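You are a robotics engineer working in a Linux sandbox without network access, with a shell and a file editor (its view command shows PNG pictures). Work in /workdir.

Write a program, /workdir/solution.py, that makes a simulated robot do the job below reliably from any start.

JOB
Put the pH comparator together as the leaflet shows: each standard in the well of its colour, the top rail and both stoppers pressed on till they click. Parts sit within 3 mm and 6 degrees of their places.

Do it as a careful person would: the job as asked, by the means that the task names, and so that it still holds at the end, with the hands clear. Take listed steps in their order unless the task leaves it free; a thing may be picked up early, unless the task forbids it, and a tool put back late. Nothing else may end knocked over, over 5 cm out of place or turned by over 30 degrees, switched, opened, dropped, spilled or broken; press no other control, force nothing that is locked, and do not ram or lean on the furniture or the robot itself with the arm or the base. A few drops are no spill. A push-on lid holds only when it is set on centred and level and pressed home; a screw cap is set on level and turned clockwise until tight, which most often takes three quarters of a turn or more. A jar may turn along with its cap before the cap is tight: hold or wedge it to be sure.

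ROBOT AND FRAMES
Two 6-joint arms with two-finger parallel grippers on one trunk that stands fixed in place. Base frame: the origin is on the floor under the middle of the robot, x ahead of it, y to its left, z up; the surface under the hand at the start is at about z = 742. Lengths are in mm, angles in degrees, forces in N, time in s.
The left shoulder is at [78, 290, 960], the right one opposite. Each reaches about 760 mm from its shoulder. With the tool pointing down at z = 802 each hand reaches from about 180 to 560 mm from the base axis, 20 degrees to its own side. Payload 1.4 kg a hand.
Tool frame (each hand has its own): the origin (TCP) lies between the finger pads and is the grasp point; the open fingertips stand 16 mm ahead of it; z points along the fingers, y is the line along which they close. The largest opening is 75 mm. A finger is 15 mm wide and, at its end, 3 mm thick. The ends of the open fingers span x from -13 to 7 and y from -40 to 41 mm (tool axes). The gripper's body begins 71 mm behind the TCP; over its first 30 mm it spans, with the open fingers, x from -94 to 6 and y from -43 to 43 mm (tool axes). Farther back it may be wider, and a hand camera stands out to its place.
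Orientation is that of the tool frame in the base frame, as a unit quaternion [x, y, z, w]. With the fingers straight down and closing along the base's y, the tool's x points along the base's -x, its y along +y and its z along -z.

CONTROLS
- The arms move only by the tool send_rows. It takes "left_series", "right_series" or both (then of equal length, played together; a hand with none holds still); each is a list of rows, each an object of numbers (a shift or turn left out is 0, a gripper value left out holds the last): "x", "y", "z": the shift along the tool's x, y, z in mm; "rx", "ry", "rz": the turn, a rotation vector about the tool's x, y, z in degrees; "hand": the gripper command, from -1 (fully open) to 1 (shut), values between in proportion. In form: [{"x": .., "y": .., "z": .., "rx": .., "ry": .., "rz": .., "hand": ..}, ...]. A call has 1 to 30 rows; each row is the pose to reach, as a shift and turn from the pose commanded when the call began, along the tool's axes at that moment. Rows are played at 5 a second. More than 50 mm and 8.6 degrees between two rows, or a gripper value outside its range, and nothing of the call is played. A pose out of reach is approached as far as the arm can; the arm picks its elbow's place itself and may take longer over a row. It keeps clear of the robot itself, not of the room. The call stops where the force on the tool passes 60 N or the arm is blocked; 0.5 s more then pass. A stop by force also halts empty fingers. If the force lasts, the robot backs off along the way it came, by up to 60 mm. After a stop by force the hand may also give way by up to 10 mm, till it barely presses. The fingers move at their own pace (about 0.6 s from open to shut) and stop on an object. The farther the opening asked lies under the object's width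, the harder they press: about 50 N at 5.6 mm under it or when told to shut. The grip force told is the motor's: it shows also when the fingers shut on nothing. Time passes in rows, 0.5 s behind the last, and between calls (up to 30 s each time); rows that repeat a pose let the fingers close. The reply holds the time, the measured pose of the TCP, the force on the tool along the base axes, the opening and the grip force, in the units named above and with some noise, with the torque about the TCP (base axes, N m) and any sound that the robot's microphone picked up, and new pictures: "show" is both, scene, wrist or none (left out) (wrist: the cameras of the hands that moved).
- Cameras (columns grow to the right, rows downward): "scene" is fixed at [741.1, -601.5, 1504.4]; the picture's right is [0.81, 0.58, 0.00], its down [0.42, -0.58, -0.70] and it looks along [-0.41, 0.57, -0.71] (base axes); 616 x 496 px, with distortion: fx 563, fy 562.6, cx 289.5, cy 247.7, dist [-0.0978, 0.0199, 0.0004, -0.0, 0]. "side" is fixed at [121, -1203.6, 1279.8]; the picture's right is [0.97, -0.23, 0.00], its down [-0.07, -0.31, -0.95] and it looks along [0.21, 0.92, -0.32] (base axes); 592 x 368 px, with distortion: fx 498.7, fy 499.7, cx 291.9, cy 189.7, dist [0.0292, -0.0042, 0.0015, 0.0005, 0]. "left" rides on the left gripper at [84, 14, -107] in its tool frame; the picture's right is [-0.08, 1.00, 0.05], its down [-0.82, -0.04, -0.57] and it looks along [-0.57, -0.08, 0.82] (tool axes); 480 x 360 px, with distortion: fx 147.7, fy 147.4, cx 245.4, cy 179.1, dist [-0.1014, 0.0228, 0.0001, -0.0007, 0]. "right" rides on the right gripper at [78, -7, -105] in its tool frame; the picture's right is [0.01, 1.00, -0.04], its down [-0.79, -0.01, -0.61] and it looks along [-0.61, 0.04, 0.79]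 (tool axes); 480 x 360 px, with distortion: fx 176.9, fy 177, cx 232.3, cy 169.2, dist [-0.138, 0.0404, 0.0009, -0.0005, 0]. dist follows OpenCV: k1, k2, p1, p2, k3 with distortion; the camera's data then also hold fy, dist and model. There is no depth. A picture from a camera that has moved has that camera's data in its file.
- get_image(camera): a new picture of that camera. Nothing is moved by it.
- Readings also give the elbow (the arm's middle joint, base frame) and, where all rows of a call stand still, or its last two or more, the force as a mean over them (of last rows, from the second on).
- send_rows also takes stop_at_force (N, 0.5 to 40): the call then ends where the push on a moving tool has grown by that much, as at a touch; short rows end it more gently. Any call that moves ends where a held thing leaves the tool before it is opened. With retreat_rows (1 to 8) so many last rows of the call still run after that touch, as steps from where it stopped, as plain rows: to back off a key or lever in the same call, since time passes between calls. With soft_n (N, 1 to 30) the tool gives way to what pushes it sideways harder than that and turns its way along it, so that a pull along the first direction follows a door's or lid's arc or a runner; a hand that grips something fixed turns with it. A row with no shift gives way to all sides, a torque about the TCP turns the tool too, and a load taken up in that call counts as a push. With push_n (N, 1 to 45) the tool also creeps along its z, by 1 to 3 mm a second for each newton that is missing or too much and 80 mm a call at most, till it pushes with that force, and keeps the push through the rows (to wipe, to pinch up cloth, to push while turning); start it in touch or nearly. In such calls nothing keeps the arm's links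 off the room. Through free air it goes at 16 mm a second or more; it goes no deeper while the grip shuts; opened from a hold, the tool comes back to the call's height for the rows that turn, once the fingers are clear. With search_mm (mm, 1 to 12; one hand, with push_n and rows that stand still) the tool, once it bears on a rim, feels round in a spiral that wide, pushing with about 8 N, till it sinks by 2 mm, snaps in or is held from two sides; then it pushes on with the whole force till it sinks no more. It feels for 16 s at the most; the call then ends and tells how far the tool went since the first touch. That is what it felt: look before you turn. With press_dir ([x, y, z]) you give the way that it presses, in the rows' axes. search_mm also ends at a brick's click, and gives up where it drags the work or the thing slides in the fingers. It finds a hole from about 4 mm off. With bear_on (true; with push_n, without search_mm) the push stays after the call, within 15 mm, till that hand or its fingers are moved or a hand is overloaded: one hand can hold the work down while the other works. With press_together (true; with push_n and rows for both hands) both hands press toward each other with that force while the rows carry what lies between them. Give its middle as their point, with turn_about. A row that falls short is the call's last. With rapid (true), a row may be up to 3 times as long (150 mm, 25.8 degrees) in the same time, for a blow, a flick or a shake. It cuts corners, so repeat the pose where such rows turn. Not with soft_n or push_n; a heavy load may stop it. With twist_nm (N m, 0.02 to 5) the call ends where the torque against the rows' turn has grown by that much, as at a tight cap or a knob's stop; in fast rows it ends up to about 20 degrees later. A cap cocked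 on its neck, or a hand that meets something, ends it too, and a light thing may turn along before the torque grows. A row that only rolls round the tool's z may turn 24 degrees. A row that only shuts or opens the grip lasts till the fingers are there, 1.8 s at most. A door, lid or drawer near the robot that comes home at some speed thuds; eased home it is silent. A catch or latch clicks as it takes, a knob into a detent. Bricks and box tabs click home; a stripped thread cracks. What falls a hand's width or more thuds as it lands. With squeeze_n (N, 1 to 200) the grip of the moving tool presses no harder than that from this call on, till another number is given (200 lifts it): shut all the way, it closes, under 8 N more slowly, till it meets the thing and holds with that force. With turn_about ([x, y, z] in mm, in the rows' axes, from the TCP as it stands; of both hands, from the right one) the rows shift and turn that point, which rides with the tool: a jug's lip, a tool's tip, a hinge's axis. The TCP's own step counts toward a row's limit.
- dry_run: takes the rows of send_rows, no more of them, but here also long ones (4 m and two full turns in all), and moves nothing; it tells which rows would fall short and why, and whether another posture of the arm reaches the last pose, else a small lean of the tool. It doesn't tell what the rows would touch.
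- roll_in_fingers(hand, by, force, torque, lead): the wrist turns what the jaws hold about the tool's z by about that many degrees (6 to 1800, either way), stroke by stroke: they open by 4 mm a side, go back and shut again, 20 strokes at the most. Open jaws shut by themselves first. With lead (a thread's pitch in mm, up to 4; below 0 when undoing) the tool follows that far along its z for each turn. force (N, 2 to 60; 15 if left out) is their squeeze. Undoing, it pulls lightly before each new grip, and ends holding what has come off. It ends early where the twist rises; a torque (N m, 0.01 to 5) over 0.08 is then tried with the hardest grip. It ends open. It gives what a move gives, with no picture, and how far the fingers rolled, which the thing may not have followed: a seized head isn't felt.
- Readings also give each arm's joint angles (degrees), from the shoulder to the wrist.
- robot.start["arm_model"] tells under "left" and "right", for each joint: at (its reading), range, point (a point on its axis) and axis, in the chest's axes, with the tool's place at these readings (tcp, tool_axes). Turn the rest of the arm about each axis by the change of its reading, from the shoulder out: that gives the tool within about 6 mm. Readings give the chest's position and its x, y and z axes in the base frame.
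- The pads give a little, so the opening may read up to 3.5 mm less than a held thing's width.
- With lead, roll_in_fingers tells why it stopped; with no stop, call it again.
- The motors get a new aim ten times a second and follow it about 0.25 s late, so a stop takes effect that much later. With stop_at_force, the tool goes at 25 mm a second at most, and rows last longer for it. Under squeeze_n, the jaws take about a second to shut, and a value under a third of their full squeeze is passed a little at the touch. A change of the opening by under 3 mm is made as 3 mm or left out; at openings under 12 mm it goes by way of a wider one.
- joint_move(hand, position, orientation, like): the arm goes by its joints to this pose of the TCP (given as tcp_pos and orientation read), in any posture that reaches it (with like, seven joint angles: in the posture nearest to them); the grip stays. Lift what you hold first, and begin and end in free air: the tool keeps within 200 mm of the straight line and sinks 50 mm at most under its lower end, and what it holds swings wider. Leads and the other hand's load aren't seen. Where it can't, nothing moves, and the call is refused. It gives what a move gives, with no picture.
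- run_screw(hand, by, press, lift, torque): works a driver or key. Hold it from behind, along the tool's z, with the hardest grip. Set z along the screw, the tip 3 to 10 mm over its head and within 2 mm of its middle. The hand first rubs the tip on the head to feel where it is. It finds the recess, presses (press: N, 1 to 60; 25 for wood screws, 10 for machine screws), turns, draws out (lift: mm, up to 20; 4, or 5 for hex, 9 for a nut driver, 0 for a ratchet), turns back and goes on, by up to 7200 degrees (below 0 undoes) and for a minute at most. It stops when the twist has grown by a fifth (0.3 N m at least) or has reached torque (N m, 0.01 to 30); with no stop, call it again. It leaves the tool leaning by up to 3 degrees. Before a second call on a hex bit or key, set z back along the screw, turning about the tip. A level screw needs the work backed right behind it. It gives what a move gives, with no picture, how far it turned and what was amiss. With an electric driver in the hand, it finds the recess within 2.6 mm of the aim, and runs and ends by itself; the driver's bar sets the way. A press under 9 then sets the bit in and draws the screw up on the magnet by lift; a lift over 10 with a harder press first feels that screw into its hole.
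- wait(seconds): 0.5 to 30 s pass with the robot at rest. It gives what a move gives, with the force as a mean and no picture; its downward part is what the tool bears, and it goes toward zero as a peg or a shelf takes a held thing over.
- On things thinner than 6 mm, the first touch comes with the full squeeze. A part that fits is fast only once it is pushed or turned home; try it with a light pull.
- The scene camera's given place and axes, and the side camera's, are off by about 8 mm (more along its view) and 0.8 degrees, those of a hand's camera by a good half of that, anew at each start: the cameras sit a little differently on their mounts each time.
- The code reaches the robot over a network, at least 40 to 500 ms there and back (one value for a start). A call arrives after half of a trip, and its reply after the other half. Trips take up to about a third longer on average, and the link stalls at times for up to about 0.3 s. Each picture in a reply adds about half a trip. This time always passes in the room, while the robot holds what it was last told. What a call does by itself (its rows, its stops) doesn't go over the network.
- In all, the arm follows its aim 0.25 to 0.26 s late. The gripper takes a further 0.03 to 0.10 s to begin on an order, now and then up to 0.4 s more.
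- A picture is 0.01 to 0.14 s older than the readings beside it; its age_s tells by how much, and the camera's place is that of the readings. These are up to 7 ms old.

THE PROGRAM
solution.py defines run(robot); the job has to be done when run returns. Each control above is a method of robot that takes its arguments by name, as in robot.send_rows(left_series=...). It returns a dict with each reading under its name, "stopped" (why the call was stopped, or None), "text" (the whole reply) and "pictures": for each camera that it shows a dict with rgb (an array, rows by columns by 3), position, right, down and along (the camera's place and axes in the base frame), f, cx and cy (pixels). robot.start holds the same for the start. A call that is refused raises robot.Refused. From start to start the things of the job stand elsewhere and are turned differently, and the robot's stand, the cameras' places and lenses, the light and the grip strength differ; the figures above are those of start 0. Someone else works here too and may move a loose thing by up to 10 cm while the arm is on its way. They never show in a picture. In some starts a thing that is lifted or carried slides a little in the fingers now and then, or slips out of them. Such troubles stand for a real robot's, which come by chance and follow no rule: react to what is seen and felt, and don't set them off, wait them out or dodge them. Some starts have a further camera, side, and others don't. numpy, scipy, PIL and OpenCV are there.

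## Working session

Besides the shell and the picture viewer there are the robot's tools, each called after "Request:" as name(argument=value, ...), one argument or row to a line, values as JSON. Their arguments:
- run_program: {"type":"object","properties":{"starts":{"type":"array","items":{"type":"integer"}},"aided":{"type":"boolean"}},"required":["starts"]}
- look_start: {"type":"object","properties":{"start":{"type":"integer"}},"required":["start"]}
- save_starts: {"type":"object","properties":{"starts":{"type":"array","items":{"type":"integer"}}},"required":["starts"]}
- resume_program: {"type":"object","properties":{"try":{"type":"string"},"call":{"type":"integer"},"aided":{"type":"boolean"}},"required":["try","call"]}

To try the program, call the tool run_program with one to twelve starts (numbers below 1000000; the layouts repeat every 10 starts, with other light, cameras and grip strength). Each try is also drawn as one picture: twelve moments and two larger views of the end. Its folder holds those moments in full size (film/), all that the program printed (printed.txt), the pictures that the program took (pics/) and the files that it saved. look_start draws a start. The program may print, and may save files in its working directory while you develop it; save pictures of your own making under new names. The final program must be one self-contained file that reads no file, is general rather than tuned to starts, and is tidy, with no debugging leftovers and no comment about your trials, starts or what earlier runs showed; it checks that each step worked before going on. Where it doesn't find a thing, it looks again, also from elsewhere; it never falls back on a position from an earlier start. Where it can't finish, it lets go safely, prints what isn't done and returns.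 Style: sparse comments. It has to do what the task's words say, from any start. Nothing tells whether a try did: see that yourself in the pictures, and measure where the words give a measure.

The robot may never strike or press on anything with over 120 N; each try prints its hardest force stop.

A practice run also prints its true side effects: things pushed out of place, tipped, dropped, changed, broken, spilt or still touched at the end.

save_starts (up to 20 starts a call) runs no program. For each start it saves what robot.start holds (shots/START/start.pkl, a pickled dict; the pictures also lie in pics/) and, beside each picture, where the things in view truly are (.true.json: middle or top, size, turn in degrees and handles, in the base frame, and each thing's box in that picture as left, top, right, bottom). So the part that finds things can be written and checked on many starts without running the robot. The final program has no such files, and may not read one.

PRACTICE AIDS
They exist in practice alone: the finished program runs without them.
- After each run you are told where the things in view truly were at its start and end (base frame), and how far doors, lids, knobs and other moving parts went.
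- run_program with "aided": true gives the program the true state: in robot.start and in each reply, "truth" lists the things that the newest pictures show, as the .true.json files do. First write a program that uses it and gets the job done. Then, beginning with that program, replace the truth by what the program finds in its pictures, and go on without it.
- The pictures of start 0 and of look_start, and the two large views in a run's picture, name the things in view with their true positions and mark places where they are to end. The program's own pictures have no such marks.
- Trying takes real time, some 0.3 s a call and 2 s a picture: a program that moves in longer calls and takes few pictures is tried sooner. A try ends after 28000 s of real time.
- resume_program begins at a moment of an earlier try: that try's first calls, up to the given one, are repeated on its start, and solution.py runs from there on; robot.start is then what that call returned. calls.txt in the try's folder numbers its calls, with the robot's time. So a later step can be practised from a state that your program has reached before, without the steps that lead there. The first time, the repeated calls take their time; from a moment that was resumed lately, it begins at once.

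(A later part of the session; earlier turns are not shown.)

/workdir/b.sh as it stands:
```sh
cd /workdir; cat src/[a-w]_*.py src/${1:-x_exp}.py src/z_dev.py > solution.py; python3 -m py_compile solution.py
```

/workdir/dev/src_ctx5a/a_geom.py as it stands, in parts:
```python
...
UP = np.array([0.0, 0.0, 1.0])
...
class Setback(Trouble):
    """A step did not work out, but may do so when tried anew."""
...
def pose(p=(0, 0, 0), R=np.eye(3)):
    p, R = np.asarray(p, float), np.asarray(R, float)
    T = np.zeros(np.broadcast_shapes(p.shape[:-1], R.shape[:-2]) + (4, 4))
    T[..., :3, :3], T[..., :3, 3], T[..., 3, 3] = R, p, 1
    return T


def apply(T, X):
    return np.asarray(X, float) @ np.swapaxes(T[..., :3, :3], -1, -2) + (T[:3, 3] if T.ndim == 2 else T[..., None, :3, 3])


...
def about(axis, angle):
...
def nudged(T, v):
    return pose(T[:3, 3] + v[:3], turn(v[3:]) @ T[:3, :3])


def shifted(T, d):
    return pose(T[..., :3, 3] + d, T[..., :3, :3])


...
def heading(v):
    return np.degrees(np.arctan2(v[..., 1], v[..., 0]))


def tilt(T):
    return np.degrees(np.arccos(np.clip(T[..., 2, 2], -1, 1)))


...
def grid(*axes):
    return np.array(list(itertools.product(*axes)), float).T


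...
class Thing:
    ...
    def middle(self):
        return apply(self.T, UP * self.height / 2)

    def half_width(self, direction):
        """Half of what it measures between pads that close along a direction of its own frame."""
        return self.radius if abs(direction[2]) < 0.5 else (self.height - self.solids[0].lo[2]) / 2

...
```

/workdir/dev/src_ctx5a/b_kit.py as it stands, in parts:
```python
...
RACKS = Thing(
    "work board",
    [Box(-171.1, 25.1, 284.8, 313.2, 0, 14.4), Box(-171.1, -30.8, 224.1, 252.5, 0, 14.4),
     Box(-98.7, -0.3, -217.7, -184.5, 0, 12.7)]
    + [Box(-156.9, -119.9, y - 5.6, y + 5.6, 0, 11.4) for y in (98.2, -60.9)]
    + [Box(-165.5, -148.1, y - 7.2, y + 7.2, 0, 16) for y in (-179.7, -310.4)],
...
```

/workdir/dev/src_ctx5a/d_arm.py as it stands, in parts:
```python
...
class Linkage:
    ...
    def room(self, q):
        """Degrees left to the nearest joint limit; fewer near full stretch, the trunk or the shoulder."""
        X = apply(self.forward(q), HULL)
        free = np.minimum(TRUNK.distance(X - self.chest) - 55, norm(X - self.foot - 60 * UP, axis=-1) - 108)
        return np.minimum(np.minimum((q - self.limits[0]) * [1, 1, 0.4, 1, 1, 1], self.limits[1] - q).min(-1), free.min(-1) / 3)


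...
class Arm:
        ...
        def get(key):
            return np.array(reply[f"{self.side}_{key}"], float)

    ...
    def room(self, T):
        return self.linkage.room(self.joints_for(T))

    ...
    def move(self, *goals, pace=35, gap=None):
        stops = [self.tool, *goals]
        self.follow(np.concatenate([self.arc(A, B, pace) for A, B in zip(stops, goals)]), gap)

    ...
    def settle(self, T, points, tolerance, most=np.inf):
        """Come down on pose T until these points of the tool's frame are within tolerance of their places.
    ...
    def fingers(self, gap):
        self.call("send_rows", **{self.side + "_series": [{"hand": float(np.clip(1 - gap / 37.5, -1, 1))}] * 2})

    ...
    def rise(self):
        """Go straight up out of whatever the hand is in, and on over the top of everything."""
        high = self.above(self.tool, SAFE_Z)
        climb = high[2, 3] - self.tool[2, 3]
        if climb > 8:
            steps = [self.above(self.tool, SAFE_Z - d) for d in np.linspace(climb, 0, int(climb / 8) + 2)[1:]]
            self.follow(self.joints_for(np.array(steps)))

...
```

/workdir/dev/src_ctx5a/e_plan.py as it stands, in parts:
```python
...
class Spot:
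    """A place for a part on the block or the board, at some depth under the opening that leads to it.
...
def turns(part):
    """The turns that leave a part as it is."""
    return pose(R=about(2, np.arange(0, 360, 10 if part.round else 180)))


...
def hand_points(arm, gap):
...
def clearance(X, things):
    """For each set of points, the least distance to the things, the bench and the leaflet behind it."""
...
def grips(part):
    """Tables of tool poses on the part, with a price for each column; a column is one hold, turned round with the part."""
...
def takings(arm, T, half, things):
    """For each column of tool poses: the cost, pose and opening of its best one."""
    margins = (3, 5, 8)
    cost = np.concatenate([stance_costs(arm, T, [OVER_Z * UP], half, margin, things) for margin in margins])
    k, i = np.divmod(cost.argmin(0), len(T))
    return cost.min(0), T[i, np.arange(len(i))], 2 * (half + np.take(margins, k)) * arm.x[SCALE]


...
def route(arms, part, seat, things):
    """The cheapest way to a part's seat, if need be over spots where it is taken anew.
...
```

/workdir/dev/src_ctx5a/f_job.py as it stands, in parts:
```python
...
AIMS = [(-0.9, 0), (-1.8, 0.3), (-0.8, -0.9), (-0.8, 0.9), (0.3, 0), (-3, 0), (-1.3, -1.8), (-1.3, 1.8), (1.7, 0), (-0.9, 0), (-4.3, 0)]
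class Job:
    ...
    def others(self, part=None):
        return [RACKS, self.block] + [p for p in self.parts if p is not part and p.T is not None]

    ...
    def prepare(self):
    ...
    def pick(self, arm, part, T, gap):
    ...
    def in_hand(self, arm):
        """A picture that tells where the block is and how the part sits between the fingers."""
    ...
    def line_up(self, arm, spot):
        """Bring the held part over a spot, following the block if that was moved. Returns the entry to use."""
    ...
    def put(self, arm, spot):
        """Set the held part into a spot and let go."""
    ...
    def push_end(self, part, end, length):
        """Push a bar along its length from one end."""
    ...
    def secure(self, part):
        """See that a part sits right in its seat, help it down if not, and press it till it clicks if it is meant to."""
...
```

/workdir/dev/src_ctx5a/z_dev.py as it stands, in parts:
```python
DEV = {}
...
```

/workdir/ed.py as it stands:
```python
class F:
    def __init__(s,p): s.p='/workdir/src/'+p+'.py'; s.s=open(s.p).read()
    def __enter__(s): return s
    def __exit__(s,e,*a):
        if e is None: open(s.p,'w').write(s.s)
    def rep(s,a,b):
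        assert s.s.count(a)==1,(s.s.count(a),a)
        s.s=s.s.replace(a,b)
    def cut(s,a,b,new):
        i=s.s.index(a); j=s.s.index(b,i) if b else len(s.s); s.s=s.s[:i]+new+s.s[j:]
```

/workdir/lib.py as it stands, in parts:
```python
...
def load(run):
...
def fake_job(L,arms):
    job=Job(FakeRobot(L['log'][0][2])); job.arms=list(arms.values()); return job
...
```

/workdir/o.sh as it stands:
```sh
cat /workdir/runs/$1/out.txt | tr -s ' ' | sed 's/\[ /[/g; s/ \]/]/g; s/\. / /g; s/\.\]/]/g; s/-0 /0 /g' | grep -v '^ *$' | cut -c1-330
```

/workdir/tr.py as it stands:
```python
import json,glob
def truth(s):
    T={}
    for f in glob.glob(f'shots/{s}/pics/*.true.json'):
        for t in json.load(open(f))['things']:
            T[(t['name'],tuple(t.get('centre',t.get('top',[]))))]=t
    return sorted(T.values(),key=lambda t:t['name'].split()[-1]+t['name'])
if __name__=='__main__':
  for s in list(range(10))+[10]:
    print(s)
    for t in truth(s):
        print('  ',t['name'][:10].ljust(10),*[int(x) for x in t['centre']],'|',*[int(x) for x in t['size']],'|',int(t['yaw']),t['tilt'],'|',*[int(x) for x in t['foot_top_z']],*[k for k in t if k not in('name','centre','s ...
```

```bash
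cd /workdir && for s in 4 3; do sh o.sh 023_start$s | sed 's/ in hand \[[^]]*\] [0-9.]* [0-9.]*//' | paste -d' ' - - | cut -c1-240; done
```

```text
2.1 1.5 check [0.3 0 -0.1] 0.69 0.61 3.4 2.6 2.6 1.0 gap 2.9 off [1.9 0.3 0.2]  lean 0 2.1 1.7 
 1.3 1.5 2.0 0.7 A [1.6 0.8] 3.6 [3.2 7.5] 0.8 B [0.2 2.5] 5.8 [-1.1 4.5] 2.7 C [3.4 6.1] 3.9 [-1.2 1.5] 2.3   D [4.1 7.2] 3.2 [-0.3 1.5] 2.3 blk [0.2 0 -0.2]
 1.5 1.6 1.2 A [2.9 2.5] 3.8 [4.2 8.2] 1.2 B [-1.1 1] 4.2 [-5.1 0] 0.7 C [0.1 0.7] 1.2 [-7.7 -6.8] 1.0   D [0.7 3.8] 1.2 [-7.6 -6.5] 1.0 blk [0.4 0.7 -0.3]
 1.0 A [1.9 1.4] 4.0 [3.9 8.7] 0.8 B [-1 1] 4.7 [-4.4 0.4] 0.6 C [0.1 1.2] 1.0 [-7.4 -6.8] -0.2   D [0.6 3.8] 1.0 [-7.5 -6.7] -0.2 blk [0.2 0.7 -0.2]
 1.1 2.0 1.1 A [1.3 0.9] 2.8 [3.8 7.8] 1.2 B [-0.7 1] 5.0 [-5 0.3] 0.0 C [-0.5 1.1] 1.3 [-5.7 -5] -0.4   D [0 3.2] 1.0 [-5.5 -5.2] -0.4 blk [0.1 0.5 0]
 1.9 1.8 0.6 A [1.6 1.3] 3.6 [2.3 6.9] 1.3 B [1.9 3.5] 5.7 [0.7 7.4] 2.2 C [4.7 6.8] 3.8 [0.7 4] 2.9   D [4.6 7.7] 3.2 [-0.2 2.3] 2.9 blk [-0.3 0.1 0]
 1.2 2.0 1.1 A [1.9 1.8] 2.6 [2.5 6.1] 1.0 B [-1 1.2] 4.0 [-4.7 0.3] 0.3 C [-0.6 0] 0.7 [-7.7 -7.6] 1.2   D [-0.9 -0.1] 0.3 [-7.4 -7.6] 1.2 blk [-0.2 0.3 0]
 0.4 A [2.4 1.6] 3.7 [3.1 7.2] 0.9 B [-0.7 0.8] 4.5 [-5.2 0.3] -0.1 C [-0.2 0.5] -0.6 [-6.6 -6] 0.7   D [-0.6 0.8] -0.6 [-6.5 -6.3] 0.7 blk [-0.2 0.5 0]
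 1.1 A [2 1.2] 2.5 [3.7 7.1] 1.0 B [-1 0.9] 4.5 [-5 0.2] 0.6 C [-0.7 0.5] -0.6 [-7.3 -7.1] 0.8   D [-0.1 2.9] -0.5 [-7.4 -7] 0.8 blk [-0.3 0.6 0.1]
 0.7 A [2 1] 3.3 [2.9 6.6] 1.6 B [-0.5 0.4] 5.4 [-5.3 0.4] 1.3 C [0.3 0.9] 0.2 [-8.7 -8.3] -0.9   D [0.6 3.3] 0.7 [-9.2 -8.5] -0.9 blk [-0.3 0.6 0.1]
 0.9 A [2.2 1.4] 2.9 [1.8 6] 1.1 B [0.9 2.5] 5.6 [-1.1 5.2] 2.4 C [4.9 6.6] 3.4 [-0.9 1.6] 1.8   D [5.1 7.7] 2.6 [-0.3 1.4] 1.8 blk [-0.5 0.3 0.1]
 2.3 1.1 A [2.3 1.9] 4.4 [2.9 6.4] 1.4 B [1.9 3.3] 5.7 [-0.7 4.5] 1.6 C [5 6.9] 4.0 [-0.8 2.5] 1.5   D [5.1 7.3] 3.4 [-0.3 2.5] 1.5 blk [-0.4 0.6 0.2]
 0.7 A [2.6 2.2] 3.5 [3.7 7.2] 1.5 B [1.3 2.7] 5.9 [-0.6 5.4] 2.2 C [7.2 9.3] 4.0 [-0.4 2.6] 2.0   D [6.8 9.2] 3.5 [-0.4 2] 2.0 blk [-0.3 0.7 0.2]
 0.7 A [2.6 2.2] 3.7 [3.4 6.9] 1.3 B [1.9 4.1] 6.1 [-0.6 5.4] 2.8 C [4.2 6.7] 2.1 [-0.6 1.1] 2.5   D [4.3 7.2] 2.3 [-0.6 1] 2.5 blk [-0.3 0.6 0.2]
 2.1 2.0 1.8 1.0 A [1.9 1.1] 3.3 [2.3 5.7] 0.6 B [-0.7 0.9] 5.3 [-4.7 0.8] 0.7 C [0.9 0.7] 4.2 [-3.3 0.7] 1.6   D [0.8 1.9] 4.4 [-3.3 0.9] 1.6 blk [-0.1 0.8 0.2]
1.1 check [-0.1 -0.2 -0.1] 0.57 0.76 1.5 0.4 gap 2.6 off [-0.2 -0.4 0.3]  lean 27 3.7 2.4 1.7 
 1.1 0.9 A [2.3 0.2] 4.1 [3.8 7.9] 1.5 B [1.1 0.4] 4.7 [-0.6 5] -0.1 C [6.6 8.1] 2.5 [0.9 3.6] 0.9   D [6.9 8] 2.5 [1.6 3.6] 0.9 blk [0.2 0.3 0.1]
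 2.6 2.3 1.7 1.7 1.0 A [2.4 0.7] 3.1 [3.7 7.8] 0.7 B [0.8 0.1] 1.3 [-1.8 1.6] 0.2 C [1 0.7] 1.1 [-1.9 0.3] 2.5   D [0.7 0.2] 0.7 [-1.2 0.7] 2.5 blk [0.5 0 -0.1]
 0.8 A [2.6 -0.1] 3.1 [3.5 7] 1.3 B [1.3 1.7] 0.6 [-0.7 2.2] 0.6 C [1.1 1.3] 1.6 [-1.3 2.2] 2.0   D [0.6 1.1] 1.1 [-0.6 3.1] 2.0 blk [0.8 0.3 -0.1]
 0.7 A [2.4 0.5] 3.4 [3.9 7.2] 1.3 B [0.2 0.1] 2.0 [-1.5 2.8] 2.1 C [0.7 0.8] 1.9 [-1.2 2.3] 2.6   D [0.6 0.6] 2.0 [-0.9 3.1] 2.6 blk [0.9 0.3 -0.1]
 0.8 A [2.7 -0.1] 3.9 [3.3 6.9] 2.2 B [0.6 -1.3] 3.3 [-1.8 2.6] 0.3 C [0.4 0.9] 2.2 [-1.8 2.1] 2.7   D [0.6 0.4] 2.2 [-1.2 3.1] 2.7 blk [1.1 0.3 -0.2]
 0.5 A [2.1 0.5] 3.2 [3.1 6.6] 1.5 B [0.5 -1.1] 3.4 [-1.5 2.8] 0.6 C [0.8 0.5] 3.2 [-1.2 2.5] 2.2   D [0.7 0.3] 2.8 [-1 3.1] 2.2 blk [1.2 0.5 -0.1]
 0.5 A [2.2 0.3] 3.1 [2.5 6.6] 1.8 B [0.8 1.5] 0.6 [-1.1 1.9] 0.7 C [0.8 0.8] 1.3 [-1.5 2] 2.5   D [0.8 0.3] 1.0 [-1.1 3.1] 2.5 blk [1.4 0.7 -0.2]
 0.8 A [2.2 -0.3] 3.2 [3.6 7.7] 0.5 B [0.2 1.8] 0.6 [-1.1 2.4] 1.4 C [0.4 1.3] 1.3 [-1.4 2.3] 1.9   D [0.4 1.3] 1.0 [-0.8 3.1] 1.9 blk [1.5 0.6 -0.2]
 1.0 A [2 0.3] 3.3 [4.3 8.3] 1.2 B [0.6 -0.9] 2.5 [-0.7 3.4] 1.7 C [6 6.7] 1.4 [0.9 3.3] 1.1   D [6.3 7.4] 0.6 [1.4 3.5] 1.1 blk [1.4 0.8 -0.1]
 2.1 2.3 0.7 A [1.4 -0.2] 3.2 [2.4 6.5] 1.1 B [0.8 0.9] 1.6 [-1 2.7] 0.4 C [0.8 0.2] 2.5 [-1.6 2.8] 2.1   D [0.7 0.2] 1.7 [-1.1 3.3] 2.1 blk [1.6 0.7 -0.1]
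 1.1 0.8 A [2.3 0.7] 3.8 [3.5 7.3] 1.6 B [0.7 -1] 3.5 [-1.3 2.9] 0.8 C [0.8 1.2] 3.4 [-1.5 2.8] 1.8   D [0.7 0.3] 3.4 [-1.2 3.2] 1.8 blk [1.9 0.7 -0.2]
 0.9 A [1.8 -0.8] 3.8 [3.1 6.4] 1.2 B [0.5 1.5] 2.2 [-0.8 3.6] 1.2 C [0.7 0.8] 3.1 [-1.4 3.4] 3.1   D [0.6 0.3] 2.4 [-1.2 3.3] 3.1 blk [1.9 0.9 -0.2]
 1.2 1.0 A [2.6 0.8] 4.0 [3.9 7.7] 1.4 B [0.9 0.5] 2.1 [-0.3 3.1] 0.7 C [0.7 0.5] 3.1 [-1.2 3.2] 2.5   D [0.6 0.5] 2.3 [-0.9 3.2] 2.5 blk [2.1 1.1 -0.1]
 1.2 2.6 1.0 A [2.4 0.8] 3.4 [3.8 7.8] 0.8 B [0.5 0.4] -0.1 [-1.4 0.6] 1.2 C [0.7 0.8] 0.5 [-1.4 0.6] 1.3   D [0.7 0.2] 0.2 [-1 0.6] 1.3 blk [2.4 0.9 -0.3]
```

```bash
cd /workdir && cat > e.py <<'E'
from ed import F
with F('f_job') as f:
    f.rep('''class Job:
''','''class Attempt:
    """One try at getting the held part into a spot, guided by a picture taken just over it."""

    def __init__(self, arm, spot, entry, view):
        self.arm, self.part, self.spot, self.entry, self.view = arm, arm.held, spot, entry, view
        self.leaning = spot.depth > 0 and not self.part.round and tilt(entry) > 1

    def miss(self):
        """Where the part's feet are, from where they are to end."""
        T = inv(self.spot.T) @ nudged(self.arm.tool, self.view.error) @ self.view.grip
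        return apply(T, self.part.feet) - apply(self.entry, self.part.feet)

    def tool(self, P):
        """The tool pose that has the part at the opening, moved by P."""
        return nudged(self.spot.T @ pose(self.spot.depth * UP) @ P @ self.entry @ inv(self.view.grip), -self.view.error)

    def poise(self, T, tolerance):
        self.arm.settle(T, apply(self.view.grip, self.part.feet), tolerance, 7)
        print('at', self.miss()[:2 - self.part.round].ravel().round(1), end=' ')  # DBG

    def lower(self, height, enough):
        """Lower the part toward a height. True if it gets under enough."""
        arm, start, drop = self.arm, self.arm.tool, self.miss()[:, 2].mean() - height
        for more in (0, 2, 4):
            if arm.snapped or more and (self.miss()[:, 2].max() < enough or arm.force[2] > 3):
                break
            arm.move(shifted(start, -(drop + more) * UP), pace=3)
        print('then', self.miss()[:2 - self.part.round].ravel().round(1), round(self.spot.depth), arm.force, end=' ')  # DBG
        return self.miss()[:, 2].max() < enough + 1.5 * self.leaning

    def thread(self, aside):
        """Rub one corner of the screen into the slot, slide it to the slot's end and swing the other one in."""
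        arm, depth = self.arm, self.spot.depth
        end = np.sign(self.spot.T[:3, 1] @ (apply(arm.tool, -170 * UP) - self.spot.T[:3, 3]))
        corner = np.array([0, end * self.part.length, 0])

        def tool(x, inward, z, lean, dip):
            return self.tool(pose(corner + (x, -end * inward, z), about(1, lean) @ about(0, -end * dip)) @ pose(-corner))

        way = 1 if arm.room(tool(6, 3.5, 10, 7, 2.2)) > 5 else -1
        self.poise(tool(aside - way, 3.5, 3, 7 * way, 2.2), 1.1)
        arm.move(tool(aside - way, 3.5, -2.5, 7 * way, 2.2), tool(5.5 * way - 1, 3.5, -4, 7 * way, 2.2), tool(0, 3.5, -5, 0, 2.2), pace=2)
        print('way', way, self.miss().ravel().round(1), end=' ')  # DBG
        for pull in (4, 8):
            if self.miss()[:, 2].min() < depth - 2 < self.miss()[:, 2].max():
                arm.move(tool(0, -pull, -5, 0, 2.2), tool(0, -pull, -7, 0, -pull / 8), tool(0, 0, -7, 0, 0), pace=2)
                print('pull', self.miss().ravel().round(1), end=' ')  # DBG
        return self.miss()[:, 2].max() < depth - 2.5

    def enter(self, along, across):
        """Aim off the middle by so much along and across the hand's heading and go down. True if the part is in."""
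        depth, T = self.spot.depth, self.tool(pose(3 * UP))
        if self.part.kind == "screen" and self.spot is self.part.seat and not self.leaning:
            inside = self.thread(across)
        else:
            off = (along + 0.6 * (not self.part.round)) * np.cross(T[:3, 1], UP) + across * T[:3, 1] * [1, 1, 0]
            self.poise(shifted(T, off), 0.8 if depth else 2)
            if not depth:
                return self.lower(-1.5, 0.5) or self.miss()[:, 2].min() < 7
            if self.leaning:
                return self.lower(depth - 2, depth - 0.7) and abs(self.miss()[:, :2]).max() < 1.4
            inside = self.lower(depth - 5.5, depth - 2.5)
        return inside and (self.lower(-3, 2) or self.miss()[:, 2].mean() < max(depth / 2, 5.5))


class Job:
''')
    f.cut('''        leaning = spot.depth and not part.round and tilt(entry) > 1
''','''            # A touch well over''','''        for along, across in AIMS:
            view = self.in_hand(arm)
            attempt = Attempt(arm, spot, entry, view)
            if abs(attempt.miss()[:, :2]).max() > 15 or not (view.support or spot.base is RACKS):
                raise Setback("its place is no longer under it")
            if attempt.enter(along, across) or arm.snapped:
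                break
''')
    f.rep('early = miss()','early = attempt.miss()')
    f.rep('early = attempt.miss()[:, 2].mean()','early = attempt.miss()[:, 2].min()')
    f.rep('''        arm.fingers(arm.gap + 7 + leaning * tilt(entry) / 6)
        if leaning and''','''        arm.fingers(arm.gap + 7 + attempt.leaning * tilt(entry) / 6)
        if attempt.leaning and''')
    f.rep('self.push_end(part, end, 3 + k)','self.push_end(part, end, 5 + k)')
E
python3 e.py; cat > src/x_exp.py <<'E'

def main(robot):
    job = Job(robot); DEV['job'] = job
    job.prepare()
    for part in job.parts[8], job.parts[0]:
        spot = part.seat; home = part.T
        c, tg, arm, T, gap = route(job.arms, part, part.seat, job.others(part))
        print('\n', part.name, c, tg is spot)
        job.pick(arm, part, T, gap)
        entry = job.line_up(arm, spot)
        for k in range(10):
            view = job.in_hand(arm); a = Attempt(arm, spot, entry, view)
            if part.kind == 'rail' and not a.leaning:
                T = a.tool(pose(3 * UP)); a.poise(T, 0.8); ok = a.lower(spot.depth - 4.5, spot.depth - 2.5)
            else: ok = a.enter(*AIMS[0])
            print('OK' if ok else 'NO', end='')
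            if arm.snapped: break
            arm.move(a.tool(pose(14 * UP)), pace=4)
        if not arm.snapped: job.put(arm, spot if part.kind == 'screen' else Spot(RACKS, home, 0, turns(part)))
        else: arm.held = None; arm.fingers(30); arm.rise(); arm.snapped = False
    job.secure(part)
E
sh b.sh x_exp
```

```text
(no output)
```

Request:
run_program(
  starts=[16,17],
  aided=true,
)

```text
start 16: the program ran to its end; ended at 925 s after 318 calls; force stops 0; side effects: none; picture: runs/024_start16/film.png
truly, at the start (base frame, mm): green standard middle [330.0, 269.0, 782.0], turned -92.0 degrees; purple standard middle [356.0, 233.0, 782.0], turned -80.0 degrees; orange standard middle [288.0, 195.0, 782.0], turned -154.0 degrees; blue standard middle [288.0, 284.0, 782.0], turned 19.0 degrees; red standard middle [411.0, 215.0, 782.0], turned 111.0 degrees; teal standard middle [459.0, 315.0, 782.0], turned 42.0 degrees; yellow standard middle [402.0, 305.0, 782.0], turned 64.0 degrees; opal screen middle [381.0, -255.0, 781.0], turned 95.0 degrees; comparator cell middle [433.0, -367.0, 777.0], turned -125.0 degrees; comparator cell middle [563.0, -254.0, 777.0], turned 128.0 degrees; indicator bottle middle [472.0, -406.0, 772.0], turned 41.0 degrees; top rail middle [348.0, -6.0, 765.0], turned 107.0 degrees; cell stopper middle [512.0, -152.0, 761.0], turned 18.0 degrees; cell stopper middle [412.0, -235.0, 761.0], turned 15.0 degrees; brown work board middle [462.0, 3.0, 757.0], turned -80.0 degrees; comparator block middle [486.0, 7.0, 786.0], turned -80.0 degrees
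truly, at the end (base frame, mm): green standard middle [330.0, 269.0, 782.0], turned -92.0 degrees; purple standard middle [356.0, 233.0, 782.0], turned -80.0 degrees; orange standard middle [288.0, 195.0, 782.0], turned -154.0 degrees; blue standard middle [288.0, 284.0, 782.0], turned 19.0 degrees; red standard middle [411.0, 215.0, 782.0], turned 111.0 degrees; teal standard middle [459.0, 315.0, 782.0], turned 42.0 degrees; yellow standard middle [402.0, 305.0, 782.0], turned 64.0 degrees; opal screen middle [519.0, 11.0, 788.0], turned 100.0 degrees; comparator cell middle [433.0, -367.0, 777.0], turned -125.0 degrees; comparator cell middle [563.0, -254.0, 777.0], turned 128.0 degrees; indicator bottle middle [472.0, -406.0, 772.0], turned 41.0 degrees; top rail middle [349.0, -6.0, 765.0], turned 107.0 degrees; cell stopper middle [512.0, -152.0, 761.0], turned 18.0 degrees; cell stopper middle [460.0, -320.0, 761.0], turned 15.0 degrees; comparator block middle [487.0, 7.0, 786.0], turned -80.0 degrees; brown work board middle [462.0, 3.0, 757.0], turned -80.0 degrees
 cpu 63 pics 67

start 17: the program ran to its end; ended at 903 s after 314 calls; force stops 0; side effects: none; picture: runs/024_start17/film.png
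truly, at the start (base frame, mm): green standard middle [472.0, 45.0, 768.0], turned 61.0 degrees; purple standard middle [528.0, 38.0, 768.0], turned 63.0 degrees; orange standard middle [472.0, 135.0, 768.0], turned -129.0 degrees; blue standard middle [396.0, 71.0, 768.0], turned 177.0 degrees; red standard middle [423.0, 113.0, 768.0], turned 40.0 degrees; teal standard middle [592.0, 92.0, 768.0], turned 168.0 degrees; yellow standard middle [533.0, 127.0, 768.0], turned 70.0 degrees; opal screen middle [355.0, -434.0, 767.0], turned 83.0 degrees; comparator cell middle [376.0, -578.0, 756.0], turned 18.0 degrees; comparator cell middle [423.0, -366.0, 764.0], turned -118.0 degrees; indicator bottle middle [483.0, -545.0, 766.0], turned -101.0 degrees; top rail middle [416.0, -106.0, 752.0], turned -83.0 degrees; cell stopper middle [324.0, -269.0, 741.0], turned 39.0 degrees; cell stopper middle [308.0, -523.0, 748.0], turned -28.0 degrees; brown work board middle [503.0, -202.0, 744.0], turned -97.0 degrees; comparator block middle [528.0, -205.0, 773.0], turned -97.0 degrees
truly, at the end (base frame, mm): green standard middle [472.0, 45.0, 768.0], turned 61.0 degrees; purple standard middle [528.0, 38.0, 768.0], turned 63.0 degrees; orange standard middle [472.0, 135.0, 768.0], turned -129.0 degrees; blue standard middle [396.0, 71.0, 768.0], turned 177.0 degrees; red standard middle [423.0, 113.0, 768.0], turned 40.0 degrees; teal standard middle [592.0, 92.0, 768.0], turned 168.0 degrees; yellow standard middle [533.0, 127.0, 768.0], turned 70.0 degrees; opal screen middle [559.0, -207.0, 775.0], turned -97.0 degrees; comparator cell middle [376.0, -578.0, 756.0], turned 18.0 degrees; comparator cell middle [423.0, -366.0, 764.0], turned -118.0 degrees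; indicator bottle middle [483.0, -545.0, 766.0], turned -101.0 degrees; top rail middle [417.0, -106.0, 752.0], turned -80.0 degrees; cell stopper middle [324.0, -269.0, 741.0], turned 39.0 degrees; cell stopper middle [308.0, -523.0, 748.0], turned -28.0 degrees; comparator block middle [527.0, -204.0, 773.0], turned -97.0 degrees; brown work board middle [503.0, -202.0, 744.0], turned -97.0 degrees
 cpu 56 pics 67
```

```bash
cd /workdir && for s in 16 17; do sh o.sh 024_start$s | sed 's/in hand.* at /at /; s/ then \(.*\) 18 .*OK/ OK/' | cut -c1-200; done
```

```text
 top rail 3.991634368188456 True
1.1 check [-0.2 0 0.2] 0.31 0.6 1.3 gap 18.4 off [1.1 0.3 -1.1]
 lean 0 0.6 
 at [-0.1 -0.6 12.3 -0.8 -0.6 11.7] then [-0.4 -1 5.2 -0.9 -1 4.1] 9 [0.3 -0.1 1.1] OK
 at [0.9 0.3 11.7 0.3 0.3 11.3] then [0.2 -0.5 6.4 0.4 -0.5 4.8] 9 [-1.5 -0.7 1.8] OK
 at [0.2 1 12.2 0.1 1 11.8] then [0.7 0.1 8.3 0.7 0.1 6.6] 9 [1.6 -2.8 3.3] NO
 at [0.1 0.1 12.1 -0.4 0.1 12] then [0.2 -0.6 4.5 -0.2 -0.6 3.5] 9 [-0.2 -0.7 0.3] OK
 at [-0.1 0 11.9 0.4 0 11.3] then [0.8 -0.6 4 1.3 -0.6 3.2] 9 [-0.7 0.5 3] OK
 at [0.3 0.7 12 -0.5 0.7 12.4] then [0.2 -0.5 5.8 -0.2 -0.5 4.5] 9 [0.9 -1.2 1] OK
 at [-0.1 -0.2 10.9 0.1 -0.2 10.9] then [-0.3 -0.6 6 0.1 -0.6 5.5] 9 [0.4 -0.9 1.1] OK
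 at [-0.6 -0.1 12.3 -0.9 -0.1 11.9] then [-0.3 -1.2 3.9 -0.6 -1.2 2.1] 9 [2.1 -1.3 2] OK
 at [0.1 0.3 12.6 0.3 0.3 12.2] then [-0.1 -0.6 4.2 0.4 -0.6 2.2] 9 [1.5 -0.9 2.8] OK
 at [0.2 -0.1 13 -0.5 -0.1 12.1] then [-0.1 -0.8 4.7 -0.3 -0.8 2.8] 9 [0.3 -1.1 0.3] OK lean 0 0.6 
 at [0.3 0.2 2.7 0.1 0.2 3.1] then [1 -1 0.2 0.6 -1 -1] 0 [-0.2 -0.7 1.6] 
 released, block [0.4 0.4 0.1]
 opal screen 7.640844364882282 True
2.6 0.6 check [-0.4 0.1 -0.1] 0.63 0.63 0.6 gap 2.8 off [0.3 0.3 0.1]
 lean 0 1.4 
 at [-0.9 -2.5 21 -0.1 -2.4 27.6] way 1 [0 -3.5 13.4 0.7 -3.4 19.9] pull [0.1 0 10.9 0.5 0 10.8] OK
 at [-0.6 -3.7 21.2 0.2 -3.5 29] way 1 [0.5 -4.7 13.2 1.7 -4.6 20.1] pull [0.4 -0.9 11.1 0.6 -0.9 11] OK
 at [-1.1 -4.3 22.2 0.3 -4.2 30.1] way 1 [0.4 -4.2 13.6 1.2 -4 20.2] pull [0.4 -0.7 10.7 0.5 -0.7 11.3] OK
 at [-0.4 -3.7 21.5 0.3 -3.5 29.8] way 1 [-0.1 -3.2 12.9 0.6 -3.1 19.9] pull [0.4 0 10.8 0.5 0 11.3] OK
 at [-0.7 -4.1 20.4 0.6 -4 28.9] way 1 [-0.3 -3.7 12.8 0.4 -3.6 20] pull [0.2 0.6 11.5 0.4 0.6 11.7] OK
 at [-1 -2.8 20.5 -0.1 -2.7 28.4] way 1 [2.3 -4.2 17.6 3.2 -4.1 26.2] NO
 at [-1.2 -3.2 19.5 -0.4 -3 27.8] way 1 [0.4 -3.4 13.6 1.2 -3.3 20.3] pull [0.9 -0.7 10 1.3 -0.7 10.8] OK
 at [-1.3 -3.2 21.3 -0.5 -3.1 28.8] way 1 [0.6 -4.3 13.2 1.3 -4.1 20.6] pull [0.3 0.4 9.9 0.5 0.4 10.4] OK
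 at [-0.1 -3.8 19.6 0.5 -3.6 27.1] way 1 [4.1 -4.5 17.9 5.1 -4.4 25.4] NO
 at [-0.4 -3.3 21 0.3 -3.1 28.8] way 1 [0.5 -4 13.5 1.2 -3.9 20.5] pull [1 0.1 11.4 0.9 0.1 11.7] OK lean 0 1.5 
 at [-1.6 -3.7 20.6 -0.8 -3.5 28.9] way 1 [-0.6 -3.6 12.7 0.1 -3.5 20.1] pull [0.3 -0.3 10.7 0 -0.3 10.8] then [0.2 -0.8 0.6 0 -0.8 1.1] 18 [1.2 2.3 2] 
 released, block [0.6 -0.5 -0.2]
 lifts [-0.2 -0.2] 0.59 0.6
 top rail 5.127321434542383 True
0.8 check [0.4 -0.2 0.1] 0.77 0.65 0.9 gap 18.2 off [-0.6 -0.5 0.2]
 lean 0 6.1 2.0 
 at [-0.2 -0.1 12.2 0 -0.1 12.3] then [0.5 0.1 6.1 0.6 0.1 6.3] 9 [-0.5 1.1 0.4] OK
 at [0.9 -0.1 12.5 0.5 -0.1 12] then [-0.1 -0.9 3.7 -0.7 -0.9 2.7] 9 [2 0.9 1.9] OK
 at [0.2 0.5 12.6 0.6 0.5 12.2] then [-0.2 0.1 6.1 0 0.1 6.1] 9 [0.5 0.1 2.2] OK
 at [-0.1 0.3 12.5 -0.3 0.3 12.1] then [0.3 -0.1 4.8 0.4 -0.1 4.5] 9 [0.7 0.2 0.1] OK
 at [0.3 -0.2 12.2 -0.4 -0.2 12.3] then [-0.4 0.1 3.9 -1.1 0.1 4.3] 9 [0.1 -0.2 0.8] OK
 at [-0.2 0 12.7 0 0 12] then [-0.4 0 4.8 -0.6 0 4.2] 9 [0 1 -0.4] OK
 at [0.6 0.1 11.5 0.5 0.1 11.9] then [0.1 -0.2 4.5 0.1 -0.2 5.1] 9 [-0.2 0.3 0.1] OK
 at [0.1 0.3 11.8 -0.3 0.3 12.5] then [0 0.3 4.7 -0.4 0.3 5.4] 9 [-0.3 0.8 0.2] OK
 at [-0.7 -0.3 11.9 -0.4 -0.3 10.9] then [-0.5 0 5.5 -0.6 0 5.2] 9 [1.7 0.2 -0.3] OK
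 at [-0.2 0.5 11.6 -0.7 0.5 10.6] then [-0.2 0.4 3.8 -0.7 0.4 3.3] 9 [1.3 1.1 1.8] OK lean 0 3.3 1.6 
 at [0.3 -1.4 2.8 -1 -1.4 1.9] then [-0.1 -1.3 1 -1.7 -1.3 0.1] 0 [-1.6 -0.9 4.6] 
 released, block [0 0 -0]
 opal screen 5.803577558389881 True
1.0 check [-0.2 0 -0.1] 0.78 0.72 1.8 0.1 gap 2.8 off [0.8 -0.2 -0.3]
 lean 0 1.9 
 at [0.7 2.8 27.8 1.6 2.9 20.4] way -1 [0.2 3.1 20.2 0.8 3.3 12.4] pull [0.8 0.1 11.4 1.2 0.1 10.9] OK
 at [0.4 2.6 27.7 0.9 2.7 20.8] way -1 [-0.6 3.1 19.4 0.1 3.2 12.6] pull [-0.5 -0.8 10.7 -0.7 -0.8 10.8] OK
 at [0.5 3.5 28.4 0.9 3.7 20.8] way -1 [-0.8 2.9 19.8 0.2 3.1 11.9] pull [-1 -0.8 11.8 -0.7 -0.8 12.3] OK
 at [0.7 2.8 28.5 1.5 3 20.5] way -1 [-0.7 3 19.2 0 3.2 12.2] pull [0.1 0.6 8.8 0.1 0.6 8.5] OK
 at [-0.7 4.1 29.4 1 4.2 21.9] way -1 [-1 3.9 21 -0.1 4 12.8] pull [-0.6 -0.2 11.6 -0.3 -0.2 11.4] OK
 at [0.4 3.2 29.7 1.6 3.4 22.1] way -1 [-0.6 3.5 20.9 0.3 3.7 13.2] pull [-0.1 0.5 10.7 0.4 0.5 10.7] OK
 at [-0.3 3 28.3 0.9 3.1 20.8] way -1 [-0.7 3 19.9 0.2 3.2 12.2] pull [-0.7 -0.4 11 -0.5 -0.4 10.7] OK
 at [-0.4 3 28.5 0.6 3.1 21.5] way -1 [-0.8 3.9 21.3 0 4.1 12.4] pull [0.4 0.8 9.4 0.3 0.8 9.2] OK
 at [0 2.9 28.1 1.1 3 20.8] way -1 [-0.3 3.6 20.8 0.4 3.8 12.3] pull [0.2 0.4 9.6 0.5 0.4 9] OK
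 at [0.4 3 27.9 1.2 3.2 20.9] way -1 [-0.6 4 20.8 0.3 4.1 12.4] pull [0.2 0.5 9.5 0.1 0.5 9.7] OK lean 0 7.3 3.7 2.4 
 at [1 3 29.6 1.7 3.1 22.5] way -1 [-0.1 2.9 21.2 0.3 3 13.5] pull [1.2 0.3 11.3 0.8 0.3 10.7] then [0.1 0.6 0.4 -0.2 0.6 0] 18 [1.6 -1.5 1.8] 
 released, block [-0.4 0.7 0.4]
 lifts [-0.5 -0.6] 0.73 0.7
```

```bash
cd /workdir && export OMP_NUM_THREADS=1 OPENBLAS_NUM_THREADS=1 && cat > e.py <<'E'
from ed import F
with F('f_job') as f:
    f.rep('''        way = 1 if arm.room(tool(6, 3.5, 10, 7, 2.2)) > 5 else -1
        self.poise(tool(aside - way, 3.5, 3, 7 * way, 2.2), 1.1)
        arm.move(tool(aside - way, 3.5, -2.5, 7 * way, 2.2), tool(5.5 * way - 1, 3.5, -4, 7 * way, 2.2), tool(0, 3.5, -5, 0, 2.2), pace=2)
        print('way', way,''','''        first, last, lean = (0.9, -6.5, -7) if arm.room(tool(-6.5, 3.5, -4, -7, 2.2)) > 4 else (-1.4, 4, 7)
        self.poise(tool(first + aside, 3.5, 3, lean, 2.2), 1.1)
        arm.move(tool(first + aside, 3.5, -2.5, lean, 2.2), tool(last, 3.5, -4, lean, 2.2), tool(0, 3.5, -5, 0, 2.2), pace=2)
        print('way', lean,''')
E
python3 e.py; cat > t1.py <<'E'
from lib import *
import time
L,V,arms=load('runs/022_start4')
job=fake_job(L,arms); v=V[-1]; job.block.T=v.block
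P=pickle.load(open('v/fl.pkl','rb'))
for p in job.parts: p.T=v.parts.get(p.name,P[p.name])
for p in job.parts:
    if tilt(p.T)<30: continue
    things=job.others(p)
    print(p.name,p.middle.round(),round(heading(p.T[:3,2])))
    for arm in job.arms:
        for table,price in grips(p):
            holds=inv(p.T)@table[0]; half=p.half_width(holds[0,:,1])
            c=takings(arm,table,half,things)[0]
            print('  ',arm.side,len(c),'ok',(c<np.inf).sum(),'room',(arm.room(table[0])>3).sum(),'free',(clearance(apply(table[0],hand_points(arm,2*half+6)),things)>.8).sum())
    t0=time.process_time(); c,spot,arm,T,gap=route(job.arms,p,p.seat,things)
    print('  ->',round(c,1),spot.base.name,spot.local[:3,3],round(tilt(spot.rest)),arm and arm.side,round(time.process_time()-t0))
E
python3 t1.py
```

```text
green standard [-135.  126.    7.] 143
   left 24 ok 0 room 5 free 0
   left 24 ok 0 room 21 free 0
   right 24 ok 0 room 12 free 0
   right 24 ok 0 room 6 free 0
  -> inf comparator block [0.  0.  7.5] 0 None 10
orange standard [-103.   47.    7.] -167
   left 24 ok 12 room 18 free 14
   left 24 ok 8 room 9 free 19
   right 24 ok 5 room 6 free 14
   right 24 ok 10 room 16 free 17
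  -> 14.2 comparator block [ 0.  60.   7.5] 0 right 0
middle cell [-116. -110.    9.] 24
   left 24 ok 0 room 6 free 15
   left 24 ok 4 room 6 free 18
   right 24 ok 8 room 8 free 15
   right 24 ok 18 room 23 free 18
  -> 24.3 work board [-170. -255.    0.] 90 right 47
outer cell [ -50. -246.    9.] -175
   left 24 ok 0 room 0 free 21
   left 24 ok 0 room 0 free 20
   right 24 ok 8 room 8 free 19
   right 24 ok 17 room 23 free 19
  -> 11.5 comparator block [-40.3  74.8   7.5] 0 right 0
outer stopper [-96. -21.  10.] 180
   left 24 ok 12 room 13 free 17
   left 24 ok 7 room 7 free 21
   right 24 ok 7 room 8 free 17
   right 24 ok 14 room 15 free 20
  -> 7.2 comparator block [-40.3  74.8  49. ] 0 left 0
```

```bash
cd /workdir && export OMP_NUM_THREADS=1 OPENBLAS_NUM_THREADS=1 && cat > e.py <<'E'
from ed import F
with F('e_plan') as f:
    f.cut('    across, endwise =','        s, c = np.sin','''    across = [top - depths[0]] + [top / 2, top / 4] * (top > 30), range(0, 360, 180 if lying else 30)
    endwise = [part.height - part.half_width(UP)], (90, 270)
    for zs, yaws in [across] * bool(part.round) + [endwise] * lying:
        yaw, pitch, along, z = grid(yaws, (-42, -38, -33, -20, -10, 0, 10, 20, 30, 38, 43, 47), alongs, zs)
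''')
    f.rep('(pitch / 30) ** 2 + (along / 30) ** 2))','(pitch / 30) ** 2 + (along / 30) ** 2 + (zs[0] - z) / 8))')
E
python3 e.py; python3 t1.py | grep -v '^   '; cat > src/x_res.py <<'E'

_init, _fit = Job.__init__, Job.fit
def init(self, robot):
    _init(self, robot)
    self.seated = self.parts[:SEATED]
    for p in self.seated: p.T = p.seat.T
Job.__init__ = init
Job.fit = lambda self, part: None if part in self.seated else _fit(self, part)
SEATED = 4
E
sh b.sh x_res; python3 - <<'E'
from lib import *
L=pickle.load(open('runs/022_start4/log.pkl','rb'))
print([(v['i'],v['held']) for v in L['views'] if v['held']=='teal standard'])
E
head -3 runs/022_start4/calls.txt; tail -1 runs/022_start4/calls.txt
```

```text
green standard [-135.  126.    7.] 143
  -> 40.7 work board [-170. -240.    0.] 90 right 21
orange standard [-103.   47.    7.] -167
  -> 14.2 comparator block [ 0.  60.   7.5] 0 right 0
middle cell [-116. -110.    9.] 24
  -> 24.3 work board [-170. -255.    0.] 90 right 85
outer cell [ -50. -246.    9.] -175
  -> 11.5 comparator block [-40.3  74.8   7.5] 0 right 0
outer stopper [-96. -21.  10.] 180
  -> 7.2 comparator block [-40.3  74.8  49. ] 0 left 0
[(318, 'teal standard'), (320, 'teal standard')]
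1 1.6 s joint_move
2 2.8 s joint_move
3 3.1 s get_image
660 1853.1 s joint_move
```

Request:
resume_program(
  try="022_start4",
  call=660,
  aided=true,
)

```text
start 4: the program ran to its end; ended at 3730 s after 674 calls; force stops 0; side effects: none; picture: runs/025_start4/film.png
truly, at the start (base frame, mm): green standard middle [379.0, 254.0, 768.0], turned 15.0 degrees; purple standard middle [419.0, 327.0, 768.0], turned -93.0 degrees; orange standard middle [323.0, 240.0, 768.0], turned 67.0 degrees; blue standard middle [364.0, 314.0, 768.0], turned 87.0 degrees; red standard middle [251.0, 262.0, 768.0], turned 76.0 degrees; teal standard middle [268.0, 226.0, 768.0], turned 75.0 degrees; yellow standard middle [308.0, 300.0, 768.0], turned 163.0 degrees; opal screen middle [403.0, -250.0, 767.0], turned 100.0 degrees; comparator cell middle [369.0, -128.0, 763.0], turned 130.0 degrees; comparator cell middle [532.0, -214.0, 763.0], turned 61.0 degrees; indicator bottle middle [591.0, -258.0, 766.0], turned -95.0 degrees; top rail middle [308.0, 72.0, 751.0], turned -68.0 degrees; cell stopper middle [408.0, -385.0, 740.0], turned -42.0 degrees; cell stopper middle [308.0, -151.0, 740.0], turned -133.0 degrees; brown work board middle [442.0, 20.0, 743.0], turned -76.0 degrees; comparator block middle [466.0, 26.0, 772.0], turned -76.0 degrees
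truly, at the end (base frame, mm): green standard middle [487.0, 28.0, 775.0], turned -107.0 degrees; purple standard middle [507.0, -61.0, 775.0], turned -95.0 degrees; orange standard middle [474.0, 87.0, 775.0], turned -85.0 degrees; blue standard middle [500.0, -32.0, 775.0], turned 76.0 degrees; red standard middle [467.0, 117.0, 775.0], turned 174.0 degrees; teal standard middle [494.0, -1.0, 775.0], turned 3.0 degrees; yellow standard middle [481.0, 58.0, 775.0], turned -118.0 degrees; opal screen middle [502.0, 32.0, 774.0], turned 102.0 degrees; comparator cell middle [444.0, 34.0, 770.0], turned 97.0 degrees; comparator cell middle [430.0, 93.0, 770.0], turned -143.0 degrees; indicator bottle middle [462.0, -48.0, 773.0], turned -83.0 degrees; top rail middle [487.0, 28.0, 808.0], turned 102.0 degrees; cell stopper middle [444.0, 34.0, 797.0], turned -4.0 degrees; cell stopper middle [430.0, 93.0, 797.0], turned -25.0 degrees
DONE cpu 248 pics 155
```

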